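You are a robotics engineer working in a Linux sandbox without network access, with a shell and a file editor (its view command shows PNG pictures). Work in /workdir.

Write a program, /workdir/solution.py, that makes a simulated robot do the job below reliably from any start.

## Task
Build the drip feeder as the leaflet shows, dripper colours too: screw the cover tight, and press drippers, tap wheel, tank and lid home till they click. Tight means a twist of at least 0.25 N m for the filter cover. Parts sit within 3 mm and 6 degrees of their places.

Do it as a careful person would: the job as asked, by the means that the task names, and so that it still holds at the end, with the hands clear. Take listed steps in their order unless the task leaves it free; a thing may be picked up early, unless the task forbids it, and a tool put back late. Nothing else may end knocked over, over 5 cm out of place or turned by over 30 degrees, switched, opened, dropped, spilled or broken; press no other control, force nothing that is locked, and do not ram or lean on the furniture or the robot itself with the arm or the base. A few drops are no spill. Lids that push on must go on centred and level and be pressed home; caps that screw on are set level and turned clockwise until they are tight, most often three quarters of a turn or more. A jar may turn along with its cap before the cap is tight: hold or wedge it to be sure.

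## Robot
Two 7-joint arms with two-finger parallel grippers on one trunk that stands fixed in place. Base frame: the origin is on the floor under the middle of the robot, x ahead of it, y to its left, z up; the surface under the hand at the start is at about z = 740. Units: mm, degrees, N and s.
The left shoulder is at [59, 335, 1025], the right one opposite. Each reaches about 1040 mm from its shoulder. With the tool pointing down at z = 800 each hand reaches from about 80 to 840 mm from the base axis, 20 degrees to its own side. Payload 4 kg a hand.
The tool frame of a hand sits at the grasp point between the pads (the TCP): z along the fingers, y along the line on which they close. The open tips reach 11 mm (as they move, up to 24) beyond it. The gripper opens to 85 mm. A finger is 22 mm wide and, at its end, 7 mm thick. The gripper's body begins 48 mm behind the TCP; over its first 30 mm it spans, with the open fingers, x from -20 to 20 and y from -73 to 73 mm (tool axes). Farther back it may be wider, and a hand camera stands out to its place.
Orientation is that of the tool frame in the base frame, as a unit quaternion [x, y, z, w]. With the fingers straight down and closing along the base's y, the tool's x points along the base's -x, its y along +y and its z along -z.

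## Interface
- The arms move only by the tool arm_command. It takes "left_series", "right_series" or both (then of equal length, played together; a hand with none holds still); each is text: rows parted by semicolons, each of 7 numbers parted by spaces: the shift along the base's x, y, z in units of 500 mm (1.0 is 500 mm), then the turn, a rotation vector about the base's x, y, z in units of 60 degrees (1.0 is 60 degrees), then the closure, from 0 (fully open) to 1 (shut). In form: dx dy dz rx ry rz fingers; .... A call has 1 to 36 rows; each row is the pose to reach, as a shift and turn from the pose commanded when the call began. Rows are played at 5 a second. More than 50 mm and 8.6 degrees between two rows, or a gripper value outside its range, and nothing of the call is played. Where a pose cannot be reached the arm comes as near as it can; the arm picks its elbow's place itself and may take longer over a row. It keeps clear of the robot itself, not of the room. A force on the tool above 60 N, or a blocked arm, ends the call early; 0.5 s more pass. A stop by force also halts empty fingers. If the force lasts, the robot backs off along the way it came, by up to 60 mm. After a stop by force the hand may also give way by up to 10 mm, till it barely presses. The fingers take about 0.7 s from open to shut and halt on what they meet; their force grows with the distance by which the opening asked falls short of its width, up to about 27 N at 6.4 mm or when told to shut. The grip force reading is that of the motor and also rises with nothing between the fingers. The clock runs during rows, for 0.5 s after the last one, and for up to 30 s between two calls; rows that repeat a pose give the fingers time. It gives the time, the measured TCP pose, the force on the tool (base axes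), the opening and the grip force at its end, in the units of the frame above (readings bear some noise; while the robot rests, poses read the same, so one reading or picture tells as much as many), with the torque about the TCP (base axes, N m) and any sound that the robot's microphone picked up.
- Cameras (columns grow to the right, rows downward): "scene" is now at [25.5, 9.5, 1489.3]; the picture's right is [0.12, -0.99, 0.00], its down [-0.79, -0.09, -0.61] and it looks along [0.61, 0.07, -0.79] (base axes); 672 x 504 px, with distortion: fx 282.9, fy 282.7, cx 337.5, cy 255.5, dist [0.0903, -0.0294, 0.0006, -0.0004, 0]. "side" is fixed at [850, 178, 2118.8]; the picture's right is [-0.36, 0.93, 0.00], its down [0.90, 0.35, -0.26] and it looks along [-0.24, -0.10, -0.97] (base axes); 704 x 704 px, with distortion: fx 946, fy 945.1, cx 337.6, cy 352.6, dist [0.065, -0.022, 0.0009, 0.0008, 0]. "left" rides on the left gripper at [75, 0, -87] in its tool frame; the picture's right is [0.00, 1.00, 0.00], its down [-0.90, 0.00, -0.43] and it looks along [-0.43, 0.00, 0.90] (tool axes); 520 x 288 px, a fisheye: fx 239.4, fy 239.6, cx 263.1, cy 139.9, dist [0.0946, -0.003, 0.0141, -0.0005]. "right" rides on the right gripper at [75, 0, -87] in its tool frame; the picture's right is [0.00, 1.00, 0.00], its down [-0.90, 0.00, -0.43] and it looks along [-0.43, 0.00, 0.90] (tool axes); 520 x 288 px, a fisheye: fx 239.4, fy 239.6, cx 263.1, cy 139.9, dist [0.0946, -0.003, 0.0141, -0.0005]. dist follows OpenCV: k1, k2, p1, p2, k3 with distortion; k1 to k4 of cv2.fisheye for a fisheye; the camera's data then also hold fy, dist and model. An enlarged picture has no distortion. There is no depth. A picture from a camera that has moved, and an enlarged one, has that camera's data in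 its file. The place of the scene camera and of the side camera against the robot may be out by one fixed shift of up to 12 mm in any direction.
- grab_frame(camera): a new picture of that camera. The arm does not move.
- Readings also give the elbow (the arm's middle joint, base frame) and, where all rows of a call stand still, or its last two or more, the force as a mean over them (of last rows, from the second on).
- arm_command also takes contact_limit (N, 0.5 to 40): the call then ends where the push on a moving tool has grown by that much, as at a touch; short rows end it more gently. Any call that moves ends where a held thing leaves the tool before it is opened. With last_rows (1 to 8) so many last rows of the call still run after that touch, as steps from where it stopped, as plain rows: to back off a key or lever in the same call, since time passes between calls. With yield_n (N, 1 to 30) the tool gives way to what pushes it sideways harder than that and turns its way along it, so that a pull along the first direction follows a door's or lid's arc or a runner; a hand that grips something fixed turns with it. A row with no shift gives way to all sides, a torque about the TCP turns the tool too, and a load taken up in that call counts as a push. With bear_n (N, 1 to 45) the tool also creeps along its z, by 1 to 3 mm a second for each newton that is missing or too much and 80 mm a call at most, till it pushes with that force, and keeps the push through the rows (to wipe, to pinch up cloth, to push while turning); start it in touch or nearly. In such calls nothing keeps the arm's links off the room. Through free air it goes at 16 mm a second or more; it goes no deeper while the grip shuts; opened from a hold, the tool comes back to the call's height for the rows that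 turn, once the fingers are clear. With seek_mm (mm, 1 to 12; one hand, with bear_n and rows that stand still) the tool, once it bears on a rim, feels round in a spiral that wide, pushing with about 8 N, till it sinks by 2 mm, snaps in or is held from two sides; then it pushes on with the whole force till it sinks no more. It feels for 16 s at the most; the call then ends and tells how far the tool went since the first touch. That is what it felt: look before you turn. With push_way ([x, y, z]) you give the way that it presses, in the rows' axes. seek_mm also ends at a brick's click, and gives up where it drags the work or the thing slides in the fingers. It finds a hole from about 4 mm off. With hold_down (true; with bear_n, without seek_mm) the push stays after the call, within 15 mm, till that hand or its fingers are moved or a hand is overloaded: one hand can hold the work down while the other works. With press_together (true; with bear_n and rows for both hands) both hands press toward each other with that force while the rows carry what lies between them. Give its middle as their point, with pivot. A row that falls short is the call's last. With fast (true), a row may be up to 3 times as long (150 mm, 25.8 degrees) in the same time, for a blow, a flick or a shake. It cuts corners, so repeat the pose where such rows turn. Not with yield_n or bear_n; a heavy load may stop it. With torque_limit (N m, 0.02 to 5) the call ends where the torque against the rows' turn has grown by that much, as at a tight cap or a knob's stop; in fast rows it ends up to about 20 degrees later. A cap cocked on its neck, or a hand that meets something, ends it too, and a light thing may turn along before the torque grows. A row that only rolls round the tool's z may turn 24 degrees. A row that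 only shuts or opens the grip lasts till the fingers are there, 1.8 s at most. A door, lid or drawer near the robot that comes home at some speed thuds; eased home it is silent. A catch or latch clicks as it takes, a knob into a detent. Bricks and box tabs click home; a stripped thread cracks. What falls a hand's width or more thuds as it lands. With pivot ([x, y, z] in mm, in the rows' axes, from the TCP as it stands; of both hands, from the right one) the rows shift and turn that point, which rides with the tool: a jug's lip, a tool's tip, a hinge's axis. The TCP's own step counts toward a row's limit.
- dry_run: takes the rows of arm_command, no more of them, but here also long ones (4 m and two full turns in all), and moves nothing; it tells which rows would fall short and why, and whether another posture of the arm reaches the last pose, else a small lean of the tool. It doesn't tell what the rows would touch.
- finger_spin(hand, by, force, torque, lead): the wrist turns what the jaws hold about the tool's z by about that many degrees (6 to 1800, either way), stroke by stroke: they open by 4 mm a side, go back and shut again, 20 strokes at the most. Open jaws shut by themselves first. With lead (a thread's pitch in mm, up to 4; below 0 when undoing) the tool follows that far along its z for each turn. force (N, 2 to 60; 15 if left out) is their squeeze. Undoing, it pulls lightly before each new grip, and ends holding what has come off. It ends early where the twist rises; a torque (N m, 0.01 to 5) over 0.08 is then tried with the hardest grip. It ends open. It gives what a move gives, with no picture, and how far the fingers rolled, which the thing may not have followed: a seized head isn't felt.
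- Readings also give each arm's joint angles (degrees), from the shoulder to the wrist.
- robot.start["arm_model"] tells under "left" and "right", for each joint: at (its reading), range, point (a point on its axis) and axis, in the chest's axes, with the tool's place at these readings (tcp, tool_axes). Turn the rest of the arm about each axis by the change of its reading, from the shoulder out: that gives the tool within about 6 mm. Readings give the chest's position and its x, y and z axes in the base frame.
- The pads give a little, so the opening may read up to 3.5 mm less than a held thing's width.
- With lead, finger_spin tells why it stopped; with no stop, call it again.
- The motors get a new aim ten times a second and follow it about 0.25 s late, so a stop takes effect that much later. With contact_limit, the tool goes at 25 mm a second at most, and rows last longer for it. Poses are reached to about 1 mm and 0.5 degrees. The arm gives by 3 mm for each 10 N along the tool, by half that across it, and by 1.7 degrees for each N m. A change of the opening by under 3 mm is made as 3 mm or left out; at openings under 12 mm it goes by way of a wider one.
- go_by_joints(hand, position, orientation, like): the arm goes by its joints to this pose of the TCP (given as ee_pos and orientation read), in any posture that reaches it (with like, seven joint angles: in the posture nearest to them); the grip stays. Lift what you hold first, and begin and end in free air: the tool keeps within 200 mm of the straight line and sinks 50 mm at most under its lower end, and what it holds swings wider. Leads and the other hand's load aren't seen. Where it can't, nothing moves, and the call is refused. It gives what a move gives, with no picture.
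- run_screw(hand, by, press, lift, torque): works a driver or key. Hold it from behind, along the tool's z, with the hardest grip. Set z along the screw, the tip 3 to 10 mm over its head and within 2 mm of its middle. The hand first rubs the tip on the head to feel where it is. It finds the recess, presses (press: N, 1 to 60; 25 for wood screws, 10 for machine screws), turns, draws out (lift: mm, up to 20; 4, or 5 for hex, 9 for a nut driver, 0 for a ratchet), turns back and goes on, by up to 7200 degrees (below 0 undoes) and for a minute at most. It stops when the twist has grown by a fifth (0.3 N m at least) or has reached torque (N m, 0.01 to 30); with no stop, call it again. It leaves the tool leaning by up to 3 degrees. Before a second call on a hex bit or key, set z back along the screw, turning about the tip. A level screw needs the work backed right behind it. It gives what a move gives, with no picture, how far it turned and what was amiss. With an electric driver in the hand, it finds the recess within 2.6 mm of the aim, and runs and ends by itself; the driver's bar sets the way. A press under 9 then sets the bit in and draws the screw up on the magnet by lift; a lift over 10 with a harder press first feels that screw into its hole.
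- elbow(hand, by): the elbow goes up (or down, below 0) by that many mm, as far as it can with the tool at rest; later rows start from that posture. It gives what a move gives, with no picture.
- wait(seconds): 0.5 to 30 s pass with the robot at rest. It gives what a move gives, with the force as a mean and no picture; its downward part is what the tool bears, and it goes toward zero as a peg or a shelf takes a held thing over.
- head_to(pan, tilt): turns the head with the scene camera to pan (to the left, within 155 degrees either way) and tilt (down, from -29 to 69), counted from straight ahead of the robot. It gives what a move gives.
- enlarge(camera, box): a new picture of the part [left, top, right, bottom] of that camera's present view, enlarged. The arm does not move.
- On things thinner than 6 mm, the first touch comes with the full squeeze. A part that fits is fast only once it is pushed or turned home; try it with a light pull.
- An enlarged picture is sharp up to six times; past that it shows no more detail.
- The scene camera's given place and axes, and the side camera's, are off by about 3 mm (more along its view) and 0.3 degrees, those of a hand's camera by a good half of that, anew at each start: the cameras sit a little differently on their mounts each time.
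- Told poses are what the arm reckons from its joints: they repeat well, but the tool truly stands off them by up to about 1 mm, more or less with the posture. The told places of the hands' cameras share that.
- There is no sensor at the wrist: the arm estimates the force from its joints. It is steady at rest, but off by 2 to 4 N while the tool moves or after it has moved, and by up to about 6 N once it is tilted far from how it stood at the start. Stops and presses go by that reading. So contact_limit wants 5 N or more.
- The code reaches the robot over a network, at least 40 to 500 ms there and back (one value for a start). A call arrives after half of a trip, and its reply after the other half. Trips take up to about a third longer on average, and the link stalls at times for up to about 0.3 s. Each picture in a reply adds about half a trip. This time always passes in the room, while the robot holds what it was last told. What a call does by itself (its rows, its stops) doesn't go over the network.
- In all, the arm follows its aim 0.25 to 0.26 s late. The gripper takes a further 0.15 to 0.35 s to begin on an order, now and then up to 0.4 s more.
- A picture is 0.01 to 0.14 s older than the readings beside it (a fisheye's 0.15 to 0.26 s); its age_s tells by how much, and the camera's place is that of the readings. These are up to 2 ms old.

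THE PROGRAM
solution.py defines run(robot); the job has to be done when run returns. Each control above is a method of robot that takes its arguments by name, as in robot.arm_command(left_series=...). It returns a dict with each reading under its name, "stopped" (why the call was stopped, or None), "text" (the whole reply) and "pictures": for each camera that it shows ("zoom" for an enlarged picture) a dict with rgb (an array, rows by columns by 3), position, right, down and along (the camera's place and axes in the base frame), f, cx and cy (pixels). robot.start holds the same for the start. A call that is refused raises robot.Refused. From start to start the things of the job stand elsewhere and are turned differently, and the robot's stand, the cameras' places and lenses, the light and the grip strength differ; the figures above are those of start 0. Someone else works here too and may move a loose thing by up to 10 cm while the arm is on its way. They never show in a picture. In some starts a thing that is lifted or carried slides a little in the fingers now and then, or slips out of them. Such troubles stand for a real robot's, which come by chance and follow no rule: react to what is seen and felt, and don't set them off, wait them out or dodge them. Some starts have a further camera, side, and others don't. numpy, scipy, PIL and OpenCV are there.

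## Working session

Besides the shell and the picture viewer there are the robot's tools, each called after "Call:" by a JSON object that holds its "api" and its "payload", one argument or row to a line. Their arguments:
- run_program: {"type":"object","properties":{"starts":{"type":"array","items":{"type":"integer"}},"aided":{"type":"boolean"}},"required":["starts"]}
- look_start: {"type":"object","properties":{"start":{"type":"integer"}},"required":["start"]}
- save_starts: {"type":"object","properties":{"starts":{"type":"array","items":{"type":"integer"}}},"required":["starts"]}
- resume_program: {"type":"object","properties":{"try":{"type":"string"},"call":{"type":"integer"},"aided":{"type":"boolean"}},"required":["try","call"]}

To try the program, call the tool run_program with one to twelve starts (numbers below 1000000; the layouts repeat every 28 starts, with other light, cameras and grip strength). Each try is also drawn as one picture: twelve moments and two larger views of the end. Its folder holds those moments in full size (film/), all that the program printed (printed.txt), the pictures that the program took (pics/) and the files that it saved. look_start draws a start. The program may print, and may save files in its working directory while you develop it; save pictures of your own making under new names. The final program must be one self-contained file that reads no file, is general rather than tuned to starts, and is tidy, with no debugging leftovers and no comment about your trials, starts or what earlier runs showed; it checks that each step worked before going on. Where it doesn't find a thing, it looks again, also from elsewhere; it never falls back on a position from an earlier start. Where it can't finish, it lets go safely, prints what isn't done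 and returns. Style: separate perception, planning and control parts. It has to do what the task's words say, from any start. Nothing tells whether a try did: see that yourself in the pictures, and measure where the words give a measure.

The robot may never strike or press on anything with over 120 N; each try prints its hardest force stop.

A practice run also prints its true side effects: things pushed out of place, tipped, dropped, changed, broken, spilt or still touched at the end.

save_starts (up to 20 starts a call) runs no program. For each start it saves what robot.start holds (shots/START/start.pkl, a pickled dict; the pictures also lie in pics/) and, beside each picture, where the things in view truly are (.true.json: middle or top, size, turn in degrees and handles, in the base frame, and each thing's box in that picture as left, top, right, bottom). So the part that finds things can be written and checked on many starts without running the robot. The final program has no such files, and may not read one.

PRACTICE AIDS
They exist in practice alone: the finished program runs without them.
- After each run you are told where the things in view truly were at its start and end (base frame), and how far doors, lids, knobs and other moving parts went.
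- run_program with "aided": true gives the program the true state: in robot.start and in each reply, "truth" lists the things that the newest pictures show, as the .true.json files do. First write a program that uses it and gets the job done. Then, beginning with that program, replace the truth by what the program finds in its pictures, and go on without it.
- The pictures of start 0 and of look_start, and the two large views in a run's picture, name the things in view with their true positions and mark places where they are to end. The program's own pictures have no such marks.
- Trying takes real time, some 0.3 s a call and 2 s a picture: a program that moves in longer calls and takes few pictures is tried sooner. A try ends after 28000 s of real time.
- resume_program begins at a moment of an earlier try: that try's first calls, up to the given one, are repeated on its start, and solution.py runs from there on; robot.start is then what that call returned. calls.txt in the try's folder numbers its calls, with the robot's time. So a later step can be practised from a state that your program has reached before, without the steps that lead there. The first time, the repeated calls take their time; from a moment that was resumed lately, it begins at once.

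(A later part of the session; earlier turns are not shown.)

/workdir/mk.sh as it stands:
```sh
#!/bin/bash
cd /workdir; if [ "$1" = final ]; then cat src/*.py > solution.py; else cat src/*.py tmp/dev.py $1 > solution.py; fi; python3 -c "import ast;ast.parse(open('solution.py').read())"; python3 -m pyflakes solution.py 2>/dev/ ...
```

```bash
cd /workdir && cat src/e2_grasps.py; cat tmp/dev.py
```

```text
# ----------------------------------------------------------------------------------------
# Planning: grasps
# ----------------------------------------------------------------------------------------

STANDOFF = 70.0     # how far back from a grasp the hand stops to look
HOVER = 22.0        # how far above its mate's rim a part is held to be lined up
FINGER_ROOM = 3.0   # how far each finger opens to let go
GRAZE = 2.0         # fingers that come down to a part need that much less room beneath them
ROOMS = ((8.0, 0.0), (5.0, 0.5), (2.8, 1.5))   # gaps for the open fingers beside a part, and their costs
AZIMUTHS = np.arange(0.0, 360.0, 10.0)


@dataclass(eq=False)
class Holds:
    """Ways to hold a part by its sides, all with the same lean of the tool from the part's axis."""
    lean: float
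    width: float
    middles: np.ndarray   # of the part, in the tool frame
    costs: np.ndarray

    def poses(self, part):
        """Tool places [hold, azimuth] and tool axes [azimuth], all round the part's axis."""
        R = np.array([*basis(part.axis), part.axis]).T @ turn(UP, AZIMUTHS) @ tool_axes(0.0, self.lean)
        return part.centre - (R @ self.middles.T).transpose(2, 0, 1), R

    def only(self, chosen):
        return replace(self, middles=self.middles[chosen], costs=self.costs[chosen])


@dataclass
class Grasp:
    """Which arm takes a part and where, how wide it opens for it, and where it takes it to."""
    arm: object
    part: Part
    tool: Frame
    width: float
    opening: float
    goal: Frame
    seat: Part   # None if the part is only laid out in the open
    cost: float

    @property
    def standoff(self):
        return self.tool.shifted(-STANDOFF * self.tool.R[:, 2])


@cache
def list_holds(shape):
    """Holds with enough of the pads on the part and nothing else of the gripper near it, best first."""
    groups = {}
    leans = (-55.0, -45.0, -35.0, -24.0, -12.0, 0.0, 10.0, 20.0, 32.0, 45.0, 57.0, 67.0, 77.0, 87.0)
    for (low, high, band_cost), lean in itertools.product(FITTINGS[shape].bands, leans):
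        width, axis = shape.width_at((low + high) / 2), turn(Y, -lean) @ -UP
        tip, spheres = Gripper.tip(width), Gripper.spheres(width + 4)
        for aside, depth in itertools.product((-7, -3.5, 0, 3.5, 7), (0.5, 2, 4, 6, 9, 13)):
            middle = vec(aside, 0, tip - depth) - axis * (low + high) / 2
            line = middle + np.linspace(low, high, 24)[:, None] * axis
            contact = np.clip(np.minimum(11 - np.abs(line[:, 0]), tip - line[:, 2]) / 4, 0, 1).mean() * (high - low)
            solids = Part(shape, "", middle, axis).solids()
            if contact > 3 and clearance(solids, np.zeros((1, 3)), np.eye(3)[None], spheres)[0] > 1.2:
                cost = band_cost + 3 * shortfall(contact, min(high - low, 14)) + abs(aside) / 14
                groups.setdefault((lean, width), []).append((middle, cost + max(lean / 60, -lean / 30)))
    holds = [Holds(*key, *map(np.array, zip(*group))) for key, group in groups.items()]
    return sorted(holds, key=lambda group: group.costs.min())


def list_pinches(part):
    """Poses in which level fingers close on two opposite spots of a part: (cost, pose, width), best first."""
    rims = np.array(part.hulls()).reshape(-1, 2, 24, 3)
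    points = np.vstack([(rims[:, 0] + share * (rims[:, 1] - rims[:, 0])).reshape(-1, 3) for share in np.linspace(0, 1, 11)])
    pinches = []
    yaws = np.degrees(np.arctan2(part.axis[1], part.axis[0])) + np.arange(0.0, 360.0, 5.0)
    for yaw, lean in [*itertools.product(yaws, [0.0]), *itertools.product(yaws[::2], (20.0, -20.0, 40.0, -40.0, 55.0, 68.0))]:
        R = tool_axes(yaw, lean)
        local = (points - part.centre) @ R
        by_its_faces = abs(R[:, 1] @ part.axis) > 0.999
        for aside, depth in itertools.product((0, -4, 4, -7, 7), (3, 5, 7.5) + (-6,) * int(by_its_faces)):
            between = local[(np.abs(local[:, 0] - aside) < 11) & (local[:, 2] < depth)]
            if not len(between):
                continue
            low, high = (between[np.abs(between[:, 1] - end) < 0.3].mean(0)
                         for end in (between[:, 1].min(), between[:, 1].max()))
            width, middle, skew = high[1] - low[1], (low + high) / 2, angle_between(high - low, Y)
            overlap = min(min(11 - abs(spot[0] - aside), depth - spot[2]) for spot in (low, high))
            if 10 < width < 72 and skew < 55 and overlap > 1:
                cost = skew / 10 + max(skew - 18, 0) / 4 + norm(middle[::2]) / 8 + 3 * shortfall(overlap, 5) + abs(lean) / 40
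                pinches.append((cost, Frame(part.centre + R @ vec(aside, middle[1], depth - Gripper.tip(width)), R), width))
    return sorted(pinches, key=lambda pinch: pinch[0])


def resting_cost(shape, axis):
    """How far a part that is let go with its axis like this is from resting in a handy way."""
    tilt = angle_between(axis, UP)
    lying = np.abs(tilt - 90) / 15
    if shape.long:
        return lying if shape.peg else np.minimum(lying, (90 - np.abs(tilt - 90)) / 5)
    return np.where(tilt < 65, tilt / 15, 5 + np.maximum(tilt - 90, 0) / 4)


class GraspPlanner:
    """Weighs the ways in which one arm can move one part: by room for the hand, posture and the way to go.

    With `close`, the hand is at the part already and is to turn only a little.
    """

    def __init__(self, world, arm, part, close=False):
        self.world, self.arm, self.part, self.close = world, arm, part, close
        self.solids = obstacles(world, arm.model, without=part)

    def finger_costs(self, p, R, width, room):
        spheres = np.vstack([Gripper.finger_spheres(opening) for opening in (width, min(width + 2 * room, 85))])
        gaps, cloth = clearance(self.solids, p, R, spheres, 4.0), clearance(self.world.heaps, p, R, spheres, 8.0)
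        return np.where(gaps > 0.7, 6 * shortfall(gaps, 3.5) ** 2 + np.minimum(3 * shortfall(cloth, 8), 9), np.inf)

    def hand_costs(self, p, R, back, first):
        """Costs of reaching these poses and those `back` from them, and the postures that it takes.

        `first` tells that they are the next poses that the arm goes to.
        """
        gaps, cloth = (np.minimum(*(clearance(solids, one, R, Gripper.body_spheres(), 20.0) for one in (p, p + back)))
                       for solids in (self.solids, self.world.heaps))
        costs = np.where(gaps > 6, 3 * shortfall(gaps, 20) ** 2 + np.minimum(2 * shortfall(cloth, 20), 9), np.inf)
        for pose in self.world.shunned:
            costs += 2.5 * (norm(p - pose.p) < 30) * (turn_between(R, pose.R) < 25)
        (joints, there), (_, before) = self.arm.model.postures(p, R), self.arm.model.postures(p + back, R)
        worst = np.maximum(there, before) + first * np.abs(joints - self.arm.joints).max(-1) / 200
        if first and self.close:
            costs += turn_between(R, self.arm.tool.R) / 30
        return costs + worst.min(1), joints[np.arange(len(p)), worst.argmin(1)]

    def rate(self, p, R, back, width, rooms, first=False):
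        """For tool places [hold, way] and axes [way]: costs, the best gaps for the fingers, and postures [way]."""
        hand, joints = self.hand_costs(p.mean(0), R, back, first)
        costs, gaps = np.full(p.shape[:2], np.inf), np.zeros(p.shape[:2])
        holds, ways = np.nonzero(np.isfinite(hand) & np.ones((len(p), 1), bool))
        for room, extra in rooms[::-1]:
            if len(holds):
                cost = hand[ways] + extra + self.finger_costs(p[holds, ways], R[ways], width, room)
                better = cost < costs[holds, ways]
                holds, ways = holds[better], ways[better]
                costs[holds, ways], gaps[holds, ways] = cost[better], room
        return costs, gaps, joints

    def rate_taking(self, p, R, width):
        costs, gaps, joints = self.rate(p + GRAZE * UP, R, -STANDOFF * R[:, :, 2], width, ROOMS, first=True)
        return costs, np.minimum(width + 2 * gaps, 85), joints

    def rate_leaving(self, p, R, rise, width, first=False):
        costs, _, joints = self.rate(p, R, (rise + HOVER) * UP, width, [(FINGER_ROOM, 0.0)], first)
        return costs, joints

    def suits(self, R):
        """Which of these tool axes are worth weighing."""
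        return turn_between(R, self.arm.tool.R) < 22 if self.close else R[..., 2, 2] < 0.2

    def fitting(self, bound):
        """The best grasp that brings the part to its seat in one go, if it costs under `bound`."""
        part, fitting, best = self.part, FITTINGS[self.part.shape], None
        seat = next(seat for seat in self.world.seats if seat.kind == part.kind)
        ends = [part, replace(part, axis=-part.axis)] if part.shape is SCREEN else [part]
        for holds, part in itertools.product(list_holds(seat.shape), ends):
            if holds.costs.min() >= bound:
                break
            holds = holds.only(holds.costs < bound)
            p, R = holds.poses(part)
            ways = self.suits(R)
            if not ways.any():
                continue
            p, R = p[:, ways], R[ways]
            taking, openings, joints = self.rate_taking(p, R, holds.width)
            taking += holds.costs[:, None]
            chosen = np.flatnonzero(taking.min(1) < bound)
            if not len(chosen):
                continue
            goal_p, goal_R = holds.only(chosen).poses(seat)
            seating, goal_joints = self.rate_leaving(goal_p, goal_R, fitting.entry, holds.width - 3 * fitting.soft)
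            total = taking[chosen, :, None] + seating[:, None] + np.abs(joints[:, None] - goal_joints).max(-1) / 150
            h, a, b = np.unravel_index(total.argmin(), total.shape)
            if total[h, a, b] < bound:
                bound = total[h, a, b]
                best = Grasp(self.arm, part, Frame(p[chosen[h], a], R[a]), holds.width, openings[chosen[h], a],
                             Frame(goal_p[h, b], goal_R[b]), seat, bound)
        return best

    def seating(self, home, seat):
        """The best of the poses that `home` gives when turned round the seat, or None if none has room."""
        spins = turn(UP, AZIMUTHS)
        p, R = seat.centre + spins @ (home.p - seat.centre), spins @ home.R
        costs, _ = self.rate_leaving(p[None], R, FITTINGS[seat.shape].entry, self.arm.opening, first=True)
        return Frame(p[costs.argmin()], R[costs.argmin()]) if np.isfinite(costs.min()) else None

    @cached_property
    def open_place(self):
        """The nearest spot on the bare table that has room all round and is in easy reach."""
        spots = [(x, y, TABLE_Z + 8) for x in range(360, 720, 15) for y in range(-480, 481, 15)]
        spots = np.array([spot for spot in spots if inset(self.world.table, spot) > 140], float)
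        room = np.min([solid.distance(spots) for solid in self.solids[1:] + self.world.heaps], 0)
        reach = norm((spots - self.arm.model.shoulder)[:, :2])
        costs = 12 * shortfall(room, self.part.shape.half + 45) + np.abs(reach - 450) / 150
        return spots[(costs + norm(spots - self.part.centre) / 200).argmin()]

    def laying(self, tool, joints, width):
        """The best pose in which to let go of the part, held as by `tool`, in the open, and its cost."""
        load, place = self.part.moved(tool.inverse()), self.open_place
        tipped = np.array([tool_axes(0.0, lean) for lean in np.arange(-48.0, 73.0, 12.0)])
        resting = resting_cost(load.shape, tipped @ load.axis)
        best = None, np.inf
        for i in np.argsort(resting):
            if resting[i] < best[1]:
                rise = 1.5 - ((np.vstack(load.hulls()) - load.centre) @ tipped[i].T)[:, 2].min()
                R = turn(UP, AZIMUTHS) @ tipped[i]
                p = vec(*place[:2], TABLE_Z + rise) - R @ load.centre
                p[:, 2] += max(1.5 - clearance(self.solids[:1], p[:1], R[:1], Gripper.finger_spheres(width))[0], 0)
                costs, postures = self.rate_leaving(p[None], R, 0, width)
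                facing = R @ load.axis @ unit(self.arm.model.shoulder - place)
                costs = costs[0] + resting[i] + np.abs(joints - postures).max(-1) / 150 + 0.4 * (1 - facing)
                if costs.min() < best[1]:
                    best = Frame(p[costs.argmin()], R[costs.argmin()]), costs.min()
        return best

    def shifting(self, bound):
        """The best grasp that takes the part out into the open and lays it down there, if it costs under `bound`."""
        best = None
        for cost, tool, width in list_pinches(self.part):
            p, R = tool.p[None], tool.R[None]
            if cost + 1 >= bound:
                break
            if not self.suits(tool.R) or np.isinf(self.finger_costs(p + GRAZE * UP, R, width, ROOMS[-1][0])):
                continue
            taking, openings, joints = self.rate_taking(p[None], R, width)
            cost += taking[0, 0]
            if cost + 1 < bound:
                goal, laying = self.laying(tool, joints[0], width)
                if cost + laying < bound:
                    bound = cost + laying
                    best = Grasp(self.arm, self.part, tool, width, openings[0, 0], goal, None, bound)
        return best


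def plan_inspection(world, arm, point):
    """The best pose from which a hand's camera sees a point aslant."""
    R = turn(UP, AZIMUTHS) @ tool_axes(0.0, -25.0)
    p = point - 85 * R[:, :, 2]
    costs, _ = GraspPlanner(world, arm, None).hand_costs(p, R, 0 * UP, True)
    return Frame(p[costs.argmin()], R[costs.argmin()])


def plan_screwing(world, arms, middle):
    """The arm, and its poses before and at the cover with this middle, that best screw it down; None if none reaches it."""
    R, best = turn(UP, AZIMUTHS) @ tool_axes(0.0), (np.inf, None)
    place = middle + (Gripper.tip(2 * COVER.radius) - 14) * UP
    for arm, lean in itertools.product(arms, (0.0, 12.0)):
        leaning = turn(unit(cross(place - arm.model.shoulder, UP)), lean)
        before = place + leaning @ UP * 55
        planner = GraspPlanner(world, arm, None)
        costs = lean / 6 + sum(planner.hand_costs(np.tile(p, (len(R), 1)), axes, 0 * UP, True)[0]
                               for p, axes in ((place, R), (before, leaning @ R)))
        if costs.min() < best[0]:
            best = costs.min(), (arm, Frame(before, leaning @ R[costs.argmin()]), Frame(place, R[costs.argmin()]))
    return best[1]


def plan_next_grasp(world, arms, patience):
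    """The best grasp towards the next step of the leaflet, or None.

    A part goes straight to its seat if that is easy, and else into the open first.
    `patience` tells how often that has been done in vain.
    """
    planners = [GraspPlanner(world, arm, part) for part in world.loose if part.shape is world.seats[0].shape for arm in arms]
    for way, bound in ((GraspPlanner.fitting, 8.5 + 3 * patience), (GraspPlanner.shifting, 12),
                       (GraspPlanner.fitting, 25), (GraspPlanner.shifting, 35)):
        best = None
        for planner in planners:
            best = way(planner, best.cost if best else bound) or best
        if best:
            return best
    return None

# ---- dev helpers
import builtins,json,time,pickle,traceback
_log=open('log.txt','w')
np.set_printoptions(precision=1,suppress=True,linewidth=200)
def note(*a): builtins.print(*[round(x,2) if isinstance(x,float) else x for x in a],file=_log,flush=True)
def print(*a):
    note('PRINT',*a)
    if not a[0].startswith('Setback'): builtins.print(*a)
_S=dict(n=0,calls=0,link=None,views=[])
_call=Link.call
def _dev_call(self,name,**k):
    _S['link']=self; _S['calls']+=1
    try: r=_call(self,name,**k)
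    except Trouble as e: note('  REFUSED',e); raise
    if name in('enlarge','grab_frame','head_to'): return r
    if name=='dry_run':
        if 'fall short' in r['text']: note('  dry',r['text'][:300].replace('\n',' '))
        return r
    hands=[h for h in('left','right') if h+'_series' in k or k.get('hand')==h]
    extra=[l for l in r['text'].split('\n') if l.strip() and not l.startswith(('left_','right_','chest','head','time','left j','right j','truth'))]
    opts={a:b for a,b in k.items() if not a.endswith('series') and a not in('hand','position','orientation','like')}
    for h in hands or ['right']:
        rows=k[h+'_series'].count(';')+1 if h+'_series' in k else name
        note(f"  #{_S['calls']} t{r['time']:.0f} {h[0]} {rows}",*[f'{a}={b}' for a,b in opts.items()],'p',vec(*r[h+'_ee_pos']),'F',vec(*r[h+'_wrist_force']),'Tz',r[h+'_torque'][2],'o',r[h+'_opening'],'g',r[h+'_grasp_force'],*(['STOP',r['stopped']] if r['stopped'] else []),*extra)
    return r
Link.call=_dev_call
def _save(view,tag,things=(),blockers=(),**data):
    n=_S['n']; _S['n']+=1
    im=np.clip((view.rgb[:,:,::-1]/255.)**.8*255,0,255).astype(np.uint8).copy()
    for t in things:
        if t is None: continue
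        for p in view.project(unhidden(*t.outline(view.eye),view.eye,blockers)[0]): cv2.circle(im,tuple(np.round(p*16).astype(int)),14,(255,0,255),-1,cv2.LINE_AA,4)
    cv2.putText(im,f'{n} {tag}',(4,22),0,.75,(0,255,255),2)
    cv2.imwrite(f'd{n:03d}.jpg',im)
    def plain(x):
        if isinstance(x,Part): return ('Part',x.shape.name,x.colour,x.centre,x.axis,x.spoke,x.score)
        if isinstance(x,Gripper): return ('Gripper',x.tool.p,x.tool.R,x.opening)
        if isinstance(x,Fixture): return (type(x).__name__,x.frame.p,x.frame.R,x.score)
        if isinstance(x,World): return ('World',plain(x.board),plain(x.feeder),plain(x.leaflet),[(h.origin,h.cell,h.outline_distance.astype(np.float32)) for h in x.heaps],plain(x.loose),plain(x.built),x.table)
        if isinstance(x,list): return [plain(y) for y in x]
        if isinstance(x,Shape): return ('Shape',x.name)
        return x
    pickle.dump(dict(tag=tag,png=cv2.imencode('.png',view.rgb)[1],p=view.frame.p,R=view.frame.R,focal=view.focal,middle=view.middle,truth=_S['link'].readings.get('truth'),**{k:plain(x) for k,x in data.items()}),open(f'd{n:03d}.pkl','wb'))
    return n
def _true(part):
    T=[t for t in _S['link'].readings.get('truth') or [] if t['name']==part.name]
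    if not T: return ''
    t=min(T,key=lambda t:norm(part.centre-t['centre'])); return f"err {part.centre-t['centre']} tilt {t['tilt']}/{angle_between(part.axis,UP):.0f}"
def _hook(name,after):
    owner,_,attr=name.rpartition('.')
    if (attr not in globals()) if not owner else not hasattr(globals()[owner],attr): return
    f=getattr(globals()[owner],attr) if owner else globals()[attr]
    def g(*a,**k):
        t=time.process_time(); r=f(*a,**k); after(r,time.process_time()-t,*a,**k); return r
    setattr(globals()[owner],attr,g) if owner else globals().__setitem__(attr,g)
def _h(r,t,view,world,part,gripper):
    n=_save(view,'again',[r],gripper.solids(),world=world,part=part,gripper=gripper)
    note(f' d{n} again',part.name,*(('moved',r.centre-part.centre,'ax',r.axis.round(2).tolist(),'s',r.score,_true(r)) if r else ('NONE',_true(part))))
_hook('find_again',_h)
def _h(r,t,view,gripper,part):
    n=_save(view,'held',[r],gripper.solids(),part=part,gripper=gripper)
    note(f' d{n} held',*(('slid',(r.centre-part.centre)@gripper.tool.R,'swung',rotvec(align(part.axis,r.axis))@gripper.tool.R,'s',r.score,_true(r)) if r else ('NONE',_true(part))))
_hook('fit_held',_h)
def _h(r,t,view,world,wanted,hidden):
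    n=_save(view,'survey',r,world=world,wanted=[(s.name,c) for s,c in wanted])
    note(f' d{n} survey {len(r)}/{len(wanted)} {t:.0f}s',[round(p.score*100) for p in r])
_hook('find_loose',_h)
def _h(g,t,*a):
    if g is None: return note('== NO GRASP',f'{t:.1f}s')
    note(f'== {g.part.name} {"fit" if g.seat else "SHIFT"} {g.arm.name} c{g.cost:.1f} at',g.part.centre,'ax',g.part.axis@g.tool.R,'mid',g.tool.to_local(g.part.centre),'open',g.opening,'z',g.tool.R[:,2],'gz',g.goal.R[:,2],f'{t:.1f}s')
_hook('plan_next_grasp',_h)
_hook('find_fixtures',lambda r,t,v: note('fixtures',r.board.score,r.feeder.score,r.leaflet.score,r.table.round().tolist()))
_hook('read_colour_order',lambda r,t,*a: note('colours',r))
_hook('Workcell.get_bearings',lambda r,t,b: note('prepared head',b.head.correction,'feeder',b.world.feeder.centre,b.world.feeder.score,'board',b.world.board.centre,'cams',*[a.camera.correction for a in b.arms]))
_fe=fit_edges
def fit_edges(*a,**k):
    r=_S['fit']=_fe(*a,**k); return r
def _h(r,t,view,world,point,blockers,slack):
    f=_S['fit']; n=_save(view,'mate',[f.thing],blockers,world=world,point=point,gripper=_S['arm'].gripper,held=[_S['arm'].held] if _S['arm'].load else [])
    note(f' d{n} mate',r and (f.thing.centre-point,round(float(rotvec(r.frame.R@world.feeder.frame.R.T)[2]),1)),'hit',round(f.hit),'sup',f.support)
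_hook('fit_feeder',_h)
def _h(r,t,view,part,blockers):
    f=_S['fit']; n=_save(view,'upright',[f.thing],blockers,part=part,gripper=_S['arm'].gripper)
    note(f' d{n} upright',part.name,r and r.centre-part.centre,'hit',round(f.hit),'sup',f.support,_true(f.thing))
_hook('fit_upright',_h)
def _h(r,t,view,part,blockers):
    n=_save(view,'seated',[r],blockers,part=part,gripper=_S['arm'].gripper)
    note(f' d{n} seated',part.name,*((r.centre-part.centre,'lean',angle_between(r.axis,UP),_true(r)) if r else ('NONE',_true(part))))
_hook('fit_seated',_h)
_play=Arm.play
def _dev_play(self,*a,**k): _S['arm']=self; return _play(self,*a,**k)
Arm.play=_dev_play
_hook('Builder.insert',lambda r,t,b,arm,home,f: note(' inserted',r,arm.tool.p-home.p))
_wp=PathPlanner.waypoints
def _dev_wp(self,*a): note('  WAYPOINTS'); return _wp(self,*a)
PathPlanner.waypoints=_dev_wp
_run=run
def run(robot):
    try: _run(robot)
    except Exception: note(traceback.format_exc()); builtins.print('DEV CRASH')
    note('END cpu',time.process_time(),'t',_S['link'].readings['time'],'calls',_S['calls'])
```

```bash
cd /workdir && export OMP_NUM_THREADS=1 OPENBLAS_NUM_THREADS=1 && ./mk.sh && cat tmp/sim.py | head -150; (nohup python3 tmp/sim.py 0 > tmp/sim_out0.txt 2>&1 &)
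```

```text
(no output)
```

Call:
{"api": "run_program", "payload": {
  "starts": [5,1,2,3,6,9,10,11,12,15,17,18],
  "aided": true
}}

```text
start 5: the program ran to its end; ended at 948 s after 483 calls; force stops 0; side effects: none; picture: runs/018_start5/film.png
truly, at the start (base frame, mm): filter screen middle [484.0, 232.0, 754.0], turned -89.0 degrees; orange seal middle [661.0, 106.0, 756.0], turned -77.0 degrees; filter cover middle [590.0, 190.0, 774.0], turned -90.0 degrees; feed tank middle [827.0, 193.0, 767.0], turned 95.0 degrees; tank lid middle [725.0, 85.0, 763.0], turned -90.0 degrees; tap wheel middle [686.0, -397.0, 757.0], turned -123.0 degrees; red dripper middle [649.0, -356.0, 760.0], turned -1.0 degrees; green dripper middle [478.0, -138.0, 750.0], turned -33.0 degrees; blue dripper middle [490.0, -210.0, 750.0], turned -21.0 degrees; red dripper middle [586.0, -325.0, 760.0], turned -26.0 degrees; blue dripper middle [537.0, -481.0, 750.0], turned -145.0 degrees; green dripper middle [592.0, -410.0, 760.0], turned 78.0 degrees; feeder base middle [607.0, -90.0, 780.0], turned -90.0 degrees; plywood board middle [640.0, -90.0, 755.0], turned -90.0 degrees; straining cloth middle [620.0, -601.0, 760.0], its own corners [[586.0, -545.0, 741.0], [571.0, -645.0, 741.0], [642.0, -680.0, 741.0], [678.0, -505.0, 741.0]], 29% lying open
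truly, at the end (base frame, mm): filter screen middle [641.0, -45.0, 792.0], turned -85.0 degrees; orange seal middle [642.0, -45.0, 819.0], turned -108.0 degrees; filter cover middle [641.0, -46.0, 820.0], turned -98.0 degrees; feed tank middle [641.0, -46.0, 890.0], turned 115.0 degrees; tank lid middle [641.0, -46.0, 954.0], turned -119.0 degrees; tap wheel middle [640.0, -151.0, 797.0], turned -95.0 degrees; red dripper middle [567.0, 10.0, 794.0], turned 125.0 degrees; green dripper middle [567.0, -30.0, 794.0], turned -53.0 degrees; blue dripper middle [566.0, -150.0, 794.0], turned -70.0 degrees; red dripper middle [567.0, -110.0, 794.0], turned -161.0 degrees; blue dripper middle [567.0, -70.0, 794.0], turned -71.0 degrees; green dripper middle [566.0, -190.0, 794.0], turned -86.0 degrees; straining cloth middle [620.0, -601.0, 760.0], its own corners [[586.0, -545.0, 741.0], [571.0, -645.0, 741.0], [642.0, -680.0, 741.0], [678.0, -505.0, 741.0]], 29% lying open
The drip feeder is built.

start 1: the program ran to its end; ended at 831 s after 411 calls; force stops 0; side effects: none; picture: runs/018_start1/film.png
truly, at the start (base frame, mm): filter screen middle [493.0, 378.0, 766.0], turned -133.0 degrees; orange seal middle [627.0, 195.0, 756.0], turned 130.0 degrees; filter cover middle [536.0, 308.0, 774.0], turned 14.0 degrees; feed tank middle [658.0, 410.0, 767.0], turned 176.0 degrees; tank lid middle [682.0, -118.0, 763.0], turned -177.0 degrees; tap wheel middle [615.0, -255.0, 757.0], turned 41.0 degrees; red dripper middle [444.0, -54.0, 750.0], turned -125.0 degrees; green dripper middle [546.0, -145.0, 760.0], turned 84.0 degrees; blue dripper middle [445.0, -116.0, 751.0], turned 114.0 degrees; red dripper middle [567.0, -354.0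, 750.0], turned -16.0 degrees; blue dripper middle [504.0, -351.0, 750.0], turned -141.0 degrees; green dripper middle [486.0, -388.0, 750.0], turned 4.0 degrees; feeder base middle [557.0, 10.0, 780.0], turned -90.0 degrees; plywood board middle [590.0, 10.0, 755.0], turned -90.0 degrees
truly, at the end (base frame, mm): filter screen middle [593.0, 54.0, 792.0], turned -151.0 degrees; orange seal middle [593.0, 55.0, 819.0], turned 130.0 degrees; filter cover middle [592.0, 55.0, 820.0], turned -41.0 degrees; feed tank middle [592.0, 55.0, 890.0], turned -139.0 degrees; tank lid middle [592.0, 55.0, 954.0], turned 180.0 degrees; tap wheel middle [592.0, -50.0, 797.0], turned 56.0 degrees; red dripper middle [518.0, 110.0, 794.0], turned -70.0 degrees; green dripper middle [518.0, -90.0, 794.0], turned -172.0 degrees; blue dripper middle [518.0, 30.0, 794.0], turned 104.0 degrees; red dripper middle [518.0, -10.0, 794.0], turned -151.0 degrees; blue dripper middle [518.0, -50.0, 794.0], turned 26.0 degrees; green dripper middle [518.0, 70.0, 794.0], turned 179.0 degrees; straining cloth middle [570.0, -501.0, 760.0], its own corners [[536.0, -445.0, 741.0], [521.0, -545.0, 741.0], [592.0, -580.0, 741.0], [628.0, -405.0, 741.0]], 29% lying open
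The drip feeder is built.

start 2: the program ran to its end; ended at 752 s after 389 calls; force stops 0; side effects: none; picture: runs/018_start2/film.png
truly, at the start (base frame, mm): filter screen middle [422.0, -71.0, 766.0], turned -159.0 degrees; orange seal middle [595.0, 159.0, 756.0], turned 41.0 degrees; filter cover middle [485.0, 315.0, 771.0], turned -108.0 degrees; feed tank middle [605.0, 327.0, 774.0], turned 84.0 degrees; tank lid middle [715.0, 76.0, 763.0], turned -79.0 degrees; tap wheel middle [617.0, -371.0, 757.0], turned 116.0 degrees; red dripper middle [453.0, -422.0, 750.0], turned -151.0 degrees; green dripper middle [537.0, -275.0, 760.0], turned -36.0 degrees; blue dripper middle [409.0, -174.0, 750.0], turned 117.0 degrees; red dripper middle [510.0, -197.0, 760.0], turned 133.0 degrees; blue dripper middle [440.0, -115.0, 750.0], turned 106.0 degrees; green dripper middle [568.0, -412.0, 750.0], turned -65.0 degrees; feeder base middle [557.0, -40.0, 780.0], turned -90.0 degrees; plywood board middle [590.0, -40.0, 755.0], turned -90.0 degrees; straining cloth middle [570.0, -551.0, 760.0], its own corners [[536.0, -495.0, 741.0], [521.0, -595.0, 741.0], [592.0, -630.0, 741.0], [628.0, -455.0, 741.0]], 29% lying open; drip feeder leaflet middle [860.0, -40.0, 873.0], turned -90.0 degrees
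truly, at the end (base frame, mm): filter screen middle [592.0, 6.0, 792.0], turned 141.0 degrees; orange seal middle [592.0, 6.0, 819.0], turned 73.0 degrees; filter cover middle [592.0, 5.0, 820.0], turned -174.0 degrees; feed tank middle [592.0, 5.0, 890.0], turned 90.0 degrees; tank lid middle [592.0, 5.0, 954.0], turned -110.0 degrees; tap wheel middle [592.0, -100.0, 797.0], turned 115.0 degrees; red dripper middle [518.0, 60.0, 794.0], turned 149.0 degrees; green dripper middle [518.0, -140.0, 794.0], turned -150.0 degrees; blue dripper middle [518.0, -20.0, 794.0], turned 136.0 degrees; red dripper middle [518.0, -60.0, 794.0], turned -149.0 degrees; blue dripper middle [518.0, -100.0, 794.0], turned -164.0 degrees; green dripper middle [518.0, 20.0, 794.0], turned -91.0 degrees; straining cloth middle [570.0, -551.0, 760.0], its own corners [[536.0, -495.0, 741.0], [521.0, -595.0, 741.0], [592.0, -630.0, 741.0], [628.0, -455.0, 741.0]], 29% lying open
The drip feeder is built.

start 3: the program ran to its end; ended at 908 s after 392 calls; force stops 0; side effects: none; picture: runs/018_start3/film.png
truly, at the start (base frame, mm): filter screen middle [505.0, 145.0, 776.0], turned -90.0 degrees; orange seal middle [613.0, 166.0, 756.0], turned -5.0 degrees; filter cover middle [506.0, 246.0, 774.0], turned -176.0 degrees; feed tank middle [564.0, 261.0, 777.0], turned 175.0 degrees; tank lid middle [702.0, 166.0, 763.0], turned -101.0 degrees; tap wheel middle [726.0, -346.0, 753.0], turned -158.0 degrees; red dripper middle [524.0, -403.0, 750.0], turned -99.0 degrees; green dripper middle [419.0, -93.0, 750.0], turned -60.0 degrees; blue dripper middle [420.0, -163.0, 750.0], turned -63.0 degrees; red dripper middle [537.0, -346.0, 760.0],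 turned -33.0 degrees; blue dripper middle [442.0, -416.0, 750.0], turned 53.0 degrees; green dripper middle [535.0, -237.0, 760.0], turned -38.0 degrees; feeder base middle [557.0, -40.0, 780.0], turned -90.0 degrees; plywood board middle [590.0, -40.0, 755.0], turned -90.0 degrees
truly, at the end (base frame, mm): filter screen middle [593.0, 5.0, 792.0], turned -90.0 degrees; orange seal middle [593.0, 5.0, 819.0], turned -5.0 degrees; filter cover middle [593.0, 5.0, 820.0], turned 122.0 degrees; feed tank middle [593.0, 5.0, 890.0], turned 171.0 degrees; tank lid middle [593.0, 5.0, 954.0], turned -112.0 degrees; tap wheel middle [592.0, -100.0, 797.0], turned -76.0 degrees; red dripper middle [519.0, 60.0, 794.0], turned 149.0 degrees; green dripper middle [519.0, 20.0, 794.0], turned -48.0 degrees; blue dripper middle [519.0, -20.0, 794.0], turned -80.0 degrees; red dripper middle [519.0, -60.0, 794.0], turned -165.0 degrees; blue dripper middle [518.0, -100.0, 794.0], turned -80.0 degrees; green dripper middle [518.0, -140.0, 794.0], turned 176.0 degrees; straining cloth middle [570.0, -551.0, 760.0], its own corners [[536.0, -495.0, 741.0], [521.0, -595.0, 741.0], [592.0, -630.0, 741.0], [628.0, -455.0, 741.0]], 29% lying open
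The drip feeder is built.

start 6: the program ran to its end; ended at 985 s after 557 calls; force stops 0; side effects: none; picture: runs/018_start6/film.png
truly, at the start (base frame, mm): filter screen middle [441.0, 285.0, 766.0], turned 175.0 degrees; orange seal middle [596.0, 189.0, 756.0], turned -177.0 degrees; filter cover middle [559.0, 388.0, 764.0], turned 124.0 degrees; feed tank middle [765.0, 413.0, 767.0], turned -151.0 degrees; tank lid middle [699.0, 202.0, 763.0], turned -114.0 degrees; tap wheel middle [634.0, -289.0, 757.0], turned 88.0 degrees; red dripper middle [438.0, -362.0, 750.0], turned -162.0 degrees; green dripper middle [516.0, -147.0, 760.0], turned 96.0 degrees; blue dripper middle [571.0, -138.0, 761.0], turned 113.0 degrees; red dripper middle [534.0, -424.0, 750.0], turned -118.0 degrees; blue dripper middle [416.0, -72.0, 750.0], turned 11.0 degrees; green dripper middle [595.0, -299.0, 760.0], turned -37.0 degrees; feeder base middle [557.0, 10.0, 780.0], turned -90.0 degrees; plywood board middle [590.0, 10.0, 755.0], turned -90.0 degrees
truly, at the end (base frame, mm): filter screen middle [592.0, 55.0, 792.0], turned -145.0 degrees; orange seal middle [592.0, 55.0, 819.0], turned -166.0 degrees; filter cover middle [592.0, 55.0, 820.0], turned 88.0 degrees; feed tank middle [592.0, 55.0, 890.0], turned -140.0 degrees; tank lid middle [592.0, 55.0, 954.0], turned -143.0 degrees; tap wheel middle [592.0, -50.0, 797.0], turned 67.0 degrees; red dripper middle [518.0, 110.0, 794.0], turned 173.0 degrees; green dripper middle [518.0, -90.0, 794.0], turned -175.0 degrees; blue dripper middle [518.0, -50.0, 794.0], turned 114.0 degrees; red dripper middle [518.0, -10.0, 794.0], turned 100.0 degrees; blue dripper middle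 [518.0, 30.0, 794.0], turned 51.0 degrees; green dripper middle [518.0, 70.0, 794.0], turned -64.0 degrees; straining cloth middle [570.0, -501.0, 760.0], its own corners [[536.0, -445.0, 741.0], [521.0, -545.0, 741.0], [592.0, -580.0, 741.0], [628.0, -405.0, 741.0]], 29% lying open
The drip feeder is built.

start 9: the program ran to its end; ended at 673 s after 352 calls; force stops 0; side effects: none; picture: runs/018_start9/film.png
truly, at the start (base frame, mm): filter screen middle [474.0, 301.0, 776.0], turned 60.0 degrees; orange seal middle [706.0, 229.0, 756.0], turned 178.0 degrees; filter cover middle [558.0, 329.0, 774.0], turned 54.0 degrees; feed tank middle [671.0, 410.0, 767.0], turned -2.0 degrees; tank lid middle [706.0, -18.0, 763.0], turned 130.0 degrees; tap wheel middle [640.0, -306.0, 757.0], turned -114.0 degrees; red dripper middle [343.0, -45.0, 751.0], turned -14.0 degrees; green dripper middle [428.0, -124.0, 750.0], turned 3.0 degrees; blue dripper middle [548.0, -153.0, 760.0], turned -6.0 degrees; red dripper middle [621.0, -371.0, 751.0], turned 149.0 degrees; blue dripper middle [599.0, -290.0, 760.0], turned -42.0 degrees; green dripper middle [503.0, -354.0, 750.0], turned 3.0 degrees; feeder base middle [557.0, 10.0, 780.0], turned -90.0 degrees; plywood board middle [590.0, 10.0, 755.0], turned -90.0 degrees; straining cloth middle [570.0, -501.0, 760.0], its own corners [[536.0, -445.0, 741.0], [521.0, -545.0, 741.0], [592.0, -580.0, 741.0], [628.0, -405.0, 741.0]], 29% lying open; drip feeder leaflet middle [860.0, 10.0, 873.0], turned -90.0 degrees
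truly, at the end (base frame, mm): filter screen middle [593.0, 55.0, 792.0], turned 51.0 degrees; orange seal middle [593.0, 55.0, 819.0], turned 147.0 degrees; filter cover middle [592.0, 55.0, 820.0], turned -1.0 degrees; feed tank middle [592.0, 55.0, 890.0], turned 36.0 degrees; tank lid middle [592.0, 55.0, 954.0], turned 139.0 degrees; tap wheel middle [592.0, -50.0, 797.0], turned -115.0 degrees; red dripper middle [518.0, 110.0, 794.0], turned -80.0 degrees; green dripper middle [518.0, 70.0, 794.0], turned 90.0 degrees; blue dripper middle [518.0, 30.0, 794.0], turned -118.0 degrees; red dripper middle [518.0, -10.0, 794.0], turned 169.0 degrees; blue dripper middle [518.0, -50.0, 794.0], turned -66.0 degrees; green dripper middle [518.0, -90.0, 794.0], turned 171.0 degrees; straining cloth middle [570.0, -501.0, 760.0], its own corners [[536.0, -445.0, 741.0], [521.0, -545.0, 741.0], [592.0, -580.0, 741.0], [628.0, -405.0, 741.0]], 29% lying open
The drip feeder is built.

start 10: the program ran to its end; ended at 831 s after 418 calls; force stops 0; side effects: none; picture: runs/018_start10/film.png
truly, at the start (base frame, mm): filter screen middle [505.0, 95.0, 776.0], turned -90.0 degrees; orange seal middle [705.0, -137.0, 756.0], turned 47.0 degrees; filter cover middle [499.0, 281.0, 769.0], turned 128.0 degrees; feed tank middle [748.0, 212.0, 771.0], turned 72.0 degrees; tank lid middle [701.0, 84.0, 763.0], turned 84.0 degrees; tap wheel middle [719.0, -347.0, 757.0], turned -50.0 degrees; red dripper middle [417.0, -175.0, 750.0], turned 2.0 degrees; green dripper middle [525.0, -251.0, 760.0], turned 73.0 degrees; blue dripper middle [565.0, -280.0, 773.0], turned -90.0 degrees; red dripper middle [434.0, -215.0, 750.0], turned 91.0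 degrees; blue dripper middle [597.0, -386.0, 760.0], turned -18.0 degrees; green dripper middle [580.0, -450.0, 750.0], turned 120.0 degrees; feeder base middle [557.0, -90.0, 780.0], turned -90.0 degrees; plywood board middle [590.0, -90.0, 755.0], turned -90.0 degrees; straining cloth middle [570.0, -601.0, 760.0], its own corners [[536.0, -545.0, 741.0], [521.0, -645.0, 741.0], [592.0, -680.0, 741.0], [628.0, -505.0, 741.0]], 29% lying open
truly, at the end (base frame, mm): filter screen middle [593.0, -44.0, 792.0], turned -90.0 degrees; orange seal middle [594.0, -44.0, 819.0], turned 76.0 degrees; filter cover middle [592.0, -45.0, 820.0], turned 41.0 degrees; feed tank middle [592.0, -45.0, 890.0], turned 122.0 degrees; tank lid middle [592.0, -45.0, 954.0], turned 82.0 degrees; tap wheel middle [592.0, -150.0, 797.0], turned 9.0 degrees; red dripper middle [518.0, 10.0, 794.0], turned 39.0 degrees; green dripper middle [518.0, -190.0, 794.0], turned 175.0 degrees; blue dripper middle [518.0, -70.0, 794.0], turned 70.0 degrees; red dripper middle [518.0, -110.0, 794.0], turned -170.0 degrees; blue dripper middle [518.0, -150.0, 794.0], turned 25.0 degrees; green dripper middle [518.0, -30.0, 794.0], turned -180.0 degrees; straining cloth middle [570.0, -601.0, 760.0], its own corners [[536.0, -545.0, 741.0], [521.0, -645.0, 741.0], [592.0, -680.0, 741.0], [628.0, -505.0, 741.0]], 29% lying open
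The drip feeder is built.

start 11: the program ran to its end; ended at 1558 s after 730 calls; force stops 0; side effects: none; picture: runs/018_start11/film.png
truly, at the start (base frame, mm): filter screen middle [443.0, 308.0, 766.0], turned -123.0 degrees; orange seal middle [681.0, 63.0, 756.0], turned -135.0 degrees; filter cover middle [540.0, 290.0, 774.0], turned -90.0 degrees; feed tank middle [603.0, 336.0, 777.0], turned 152.0 degrees; tank lid middle [709.0, 149.0, 763.0], turned -118.0 degrees; tap wheel middle [675.0, -289.0, 757.0], turned 19.0 degrees; red dripper middle [571.0, -364.0, 750.0], turned -130.0 degrees; green dripper middle [499.0, -356.0, 750.0], turned 112.0 degrees; blue dripper middle [439.0, -35.0, 750.0], turned -106.0 degrees; red dripper middle [557.0, -149.0, 760.0], turned 140.0 degrees; blue dripper middle [442.0, -82.0, 750.0], turned 82.0 degrees; green dripper middle [572.0, -317.0, 760.0], turned 66.0 degrees; feeder base middle [557.0, 10.0, 780.0], turned -90.0 degrees; plywood board middle [590.0, 10.0, 755.0], turned -90.0 degrees
truly, at the end (base frame, mm): filter screen middle [592.0, 55.0, 792.0], turned -73.0 degrees; orange seal middle [593.0, 55.0, 819.0], turned -146.0 degrees; filter cover middle [593.0, 55.0, 820.0], turned -106.0 degrees; feed tank middle [593.0, 55.0, 890.0], turned 106.0 degrees; tank lid middle [593.0, 55.0, 954.0], turned -138.0 degrees; tap wheel middle [592.0, -50.0, 797.0], turned 95.0 degrees; red dripper middle [519.0, 110.0, 794.0], turned 147.0 degrees; green dripper middle [519.0, 70.0, 794.0], turned -180.0 degrees; blue dripper middle [519.0, 30.0, 794.0], turned -172.0 degrees; red dripper middle [518.0, -10.0, 794.0], turned -155.0 degrees; blue dripper middle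 [518.0, -50.0, 794.0], turned -47.0 degrees; green dripper middle [518.0, -90.0, 794.0], turned -172.0 degrees; straining cloth middle [570.0, -501.0, 760.0], its own corners [[536.0, -445.0, 741.0], [521.0, -545.0, 741.0], [592.0, -580.0, 741.0], [628.0, -405.0, 741.0]], 29% lying open
The drip feeder is built.

start 12: the program ran to its end; ended at 238 s after 264 calls; force stops 0; side effects: none; picture: runs/018_start12/film.png
truly, at the start (base frame, mm): filter screen middle [521.0, 41.0, 766.0], turned 84.0 degrees; orange seal middle [781.0, 50.0, 756.0], turned 139.0 degrees; filter cover middle [631.0, 378.0, 774.0], turned -177.0 degrees; feed tank middle [895.0, 309.0, 767.0], turned -84.0 degrees; tank lid middle [698.0, 252.0, 763.0], turned 67.0 degrees; tap wheel middle [726.0, -234.0, 757.0], turned -127.0 degrees; red dripper middle [515.0, -34.0, 750.0], turned 46.0 degrees; green dripper middle [539.0, -309.0, 750.0], turned 102.0 degrees; blue dripper middle [665.0, -130.0, 773.0], turned -90.0 degrees; red dripper middle [624.0, -103.0, 760.0], turned 13.0 degrees; blue dripper middle [639.0, -149.0, 760.0], turned -28.0 degrees; green dripper middle [663.0, -295.0, 751.0], turned -151.0 degrees; straining cloth middle [670.0, -451.0, 760.0], its own corners [[636.0, -395.0, 741.0], [621.0, -495.0, 741.0], [692.0, -530.0, 741.0], [728.0, -355.0, 741.0]], 29% lying open; feeder base middle [657.0, 60.0, 780.0], turned -90.0 degrees; plywood board middle [690.0, 60.0, 755.0], turned -90.0 degrees
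truly, at the end (base frame, mm): filter screen middle [521.0, 41.0, 766.0], turned 84.0 degrees; orange seal middle [781.0, 50.0, 756.0], turned 139.0 degrees; filter cover middle [631.0, 378.0, 774.0], turned -177.0 degrees; feed tank middle [895.0, 309.0, 767.0], turned -84.0 degrees; tank lid middle [698.0, 252.0, 763.0], turned 67.0 degrees; tap wheel middle [726.0, -234.0, 757.0], turned -127.0 degrees; red dripper middle [515.0, -34.0, 750.0], turned 46.0 degrees; green dripper middle [539.0, -309.0, 750.0], turned 102.0 degrees; blue dripper middle [665.0, -130.0, 773.0], turned -90.0 degrees; red dripper middle [624.0, -103.0, 760.0], turned 13.0 degrees; blue dripper middle [639.0, -149.0, 760.0], turned -28.0 degrees; green dripper middle [663.0, -295.0, 751.0], turned -151.0 degrees; straining cloth middle [670.0, -451.0, 760.0], its own corners [[636.0, -395.0, 741.0], [621.0, -495.0, 741.0], [692.0, -530.0, 741.0], [728.0, -355.0, 741.0]], 29% lying open
Not done: all of the feeder.

start 15: the program ran to its end; ended at 1029 s after 487 calls; force stops 0; side effects: none; picture: runs/018_start15/film.png
truly, at the start (base frame, mm): filter screen middle [552.0, 235.0, 776.0], turned 82.0 degrees; orange seal middle [580.0, 95.0, 756.0], turned -90.0 degrees; filter cover middle [432.0, 204.0, 769.0], turned -88.0 degrees; feed tank middle [797.0, 222.0, 767.0], turned -37.0 degrees; tank lid middle [675.0, 85.0, 763.0], turned -90.0 degrees; tap wheel middle [728.0, -342.0, 752.0], turned -56.0 degrees; red dripper middle [535.0, -306.0, 760.0], turned 7.0 degrees; green dripper middle [408.0, -194.0, 750.0], turned -100.0 degrees; blue dripper middle [568.0, -460.0, 750.0], turned -45.0 degrees; red dripper middle [413.0, -152.0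, 750.0], turned -83.0 degrees; blue dripper middle [497.0, -480.0, 750.0], turned -140.0 degrees; green dripper middle [572.0, -252.0, 760.0], turned 93.0 degrees; feeder base middle [557.0, -90.0, 780.0], turned -90.0 degrees; plywood board middle [590.0, -90.0, 755.0], turned -90.0 degrees
truly, at the end (base frame, mm): filter screen middle [593.0, -45.0, 792.0], turned 42.0 degrees; orange seal middle [593.0, -46.0, 819.0], turned -81.0 degrees; filter cover middle [593.0, -45.0, 820.0], turned -147.0 degrees; feed tank middle [593.0, -45.0, 890.0], turned -24.0 degrees; tank lid middle [593.0, -45.0, 954.0], turned -69.0 degrees; tap wheel middle [592.0, -150.0, 797.0], turned 12.0 degrees; red dripper middle [518.0, -110.0, 794.0], turned 136.0 degrees; green dripper middle [519.0, -30.0, 794.0], turned -135.0 degrees; blue dripper middle [518.0, -70.0, 794.0], turned -142.0 degrees; red dripper middle [519.0, 10.0, 794.0], turned -79.0 degrees; blue dripper middle [518.0, -150.0, 794.0], turned 85.0 degrees; green dripper middle [518.0, -190.0, 794.0], turned 57.0 degrees; straining cloth middle [570.0, -601.0, 760.0], its own corners [[536.0, -545.0, 741.0], [521.0, -645.0, 741.0], [592.0, -680.0, 741.0], [628.0, -505.0, 741.0]], 29% lying open
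The drip feeder is built.

start 17: the program ran to its end; ended at 1013 s after 617 calls; force stops 0; side effects: none; picture: runs/018_start17/film.png
truly, at the start (base frame, mm): filter screen middle [505.0, 245.0, 776.0], turned -90.0 degrees; orange seal middle [673.0, 57.0, 756.0], turned 22.0 degrees; filter cover middle [540.0, 412.0, 772.0], turned 96.0 degrees; feed tank middle [644.0, 426.0, 774.0], turned 100.0 degrees; tank lid middle [699.0, 252.0, 763.0], turned -150.0 degrees; tap wheel middle [714.0, -257.0, 757.0], turned -49.0 degrees; red dripper middle [538.0, -167.0, 760.0], turned -35.0 degrees; green dripper middle [438.0, -308.0, 750.0], turned 36.0 degrees; blue dripper middle [551.0, -327.0, 750.0], turned -84.0 degrees; red dripper middle [515.0, -305.0, 750.0], turned 155.0 degrees; blue dripper middle [427.0, -13.0, 750.0], turned -123.0 degrees; green dripper middle [561.0, -266.0, 760.0], turned 64.0 degrees; feeder base middle [557.0, 60.0, 780.0], turned -90.0 degrees; plywood board middle [590.0, 60.0, 755.0], turned -90.0 degrees; straining cloth middle [570.0, -451.0, 760.0], its own corners [[536.0, -395.0, 741.0], [521.0, -495.0, 741.0], [592.0, -530.0, 741.0], [628.0, -355.0, 741.0]], 29% lying open; drip feeder leaflet middle [859.0, 21.0, 873.0], turned -89.0 degrees
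truly, at the end (base frame, mm): filter screen middle [593.0, 105.0, 792.0], turned -60.0 degrees; orange seal middle [593.0, 104.0, 819.0], turned 53.0 degrees; filter cover middle [592.0, 105.0, 820.0], turned 34.0 degrees; feed tank middle [592.0, 105.0, 890.0], turned 130.0 degrees; tank lid middle [592.0, 105.0, 954.0], turned -149.0 degrees; tap wheel middle [592.0, 0.0, 797.0], turned -38.0 degrees; red dripper middle [518.0, 40.0, 794.0], turned -135.0 degrees; green dripper middle [518.0, 120.0, 794.0], turned 165.0 degrees; blue dripper middle [518.0, 0.0, 794.0], turned -61.0 degrees; red dripper middle [518.0, 160.0, 794.0], turned -172.0 degrees; blue dripper middle [518.0, 80.0, 794.0], turned -123.0 degrees; green dripper middle [518.0, -40.0, 794.0], turned -165.0 degrees; straining cloth middle [570.0, -451.0, 760.0], its own corners [[536.0, -395.0, 741.0], [521.0, -495.0, 741.0], [592.0, -530.0, 741.0], [628.0, -355.0, 741.0]], 29% lying open
The drip feeder is built.

start 18: the program ran to its end; ended at 938 s after 428 calls; force stops 0; side effects: none; picture: runs/018_start18/film.png
truly, at the start (base frame, mm): filter screen middle [516.0, 334.0, 776.0], turned -103.0 degrees; orange seal middle [715.0, -34.0, 756.0], turned 161.0 degrees; filter cover middle [430.0, 291.0, 769.0], turned 166.0 degrees; feed tank middle [651.0, 509.0, 767.0], turned -98.0 degrees; tank lid middle [710.0, 47.0, 763.0], turned -166.0 degrees; tap wheel middle [654.0, -329.0, 757.0], turned 16.0 degrees; red dripper middle [565.0, -235.0, 773.0], turned -90.0 degrees; green dripper middle [489.0, -384.0, 750.0], turned -93.0 degrees; blue dripper middle [435.0, -54.0, 750.0], turned -115.0 degrees; red dripper middle [533.0, -366.0, 750.0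], turned -32.0 degrees; blue dripper middle [562.0, -323.0, 760.0], turned 107.0 degrees; green dripper middle [539.0, -195.0, 760.0], turned -25.0 degrees; feeder base middle [557.0, 10.0, 780.0], turned -90.0 degrees; plywood board middle [590.0, 10.0, 755.0], turned -90.0 degrees
truly, at the end (base frame, mm): filter screen middle [594.0, 54.0, 792.0], turned -103.0 degrees; orange seal middle [593.0, 54.0, 819.0], turned -168.0 degrees; filter cover middle [593.0, 54.0, 820.0], turned 102.0 degrees; feed tank middle [593.0, 54.0, 890.0], turned 87.0 degrees; tank lid middle [593.0, 54.0, 954.0], turned -176.0 degrees; tap wheel middle [593.0, -51.0, 797.0], turned 16.0 degrees; red dripper middle [520.0, 110.0, 794.0], turned -89.0 degrees; green dripper middle [520.0, 70.0, 794.0], turned -129.0 degrees; blue dripper middle [519.0, 30.0, 794.0], turned -156.0 degrees; red dripper middle [519.0, -10.0, 794.0], turned -59.0 degrees; blue dripper middle [519.0, -50.0, 794.0], turned -66.0 degrees; green dripper middle [518.0, -90.0, 794.0], turned -95.0 degrees; straining cloth middle [570.0, -501.0, 760.0], its own corners [[536.0, -445.0, 741.0], [521.0, -545.0, 741.0], [592.0, -580.0, 741.0], [628.0, -405.0, 741.0]], 29% lying open
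The drip feeder is built.
```

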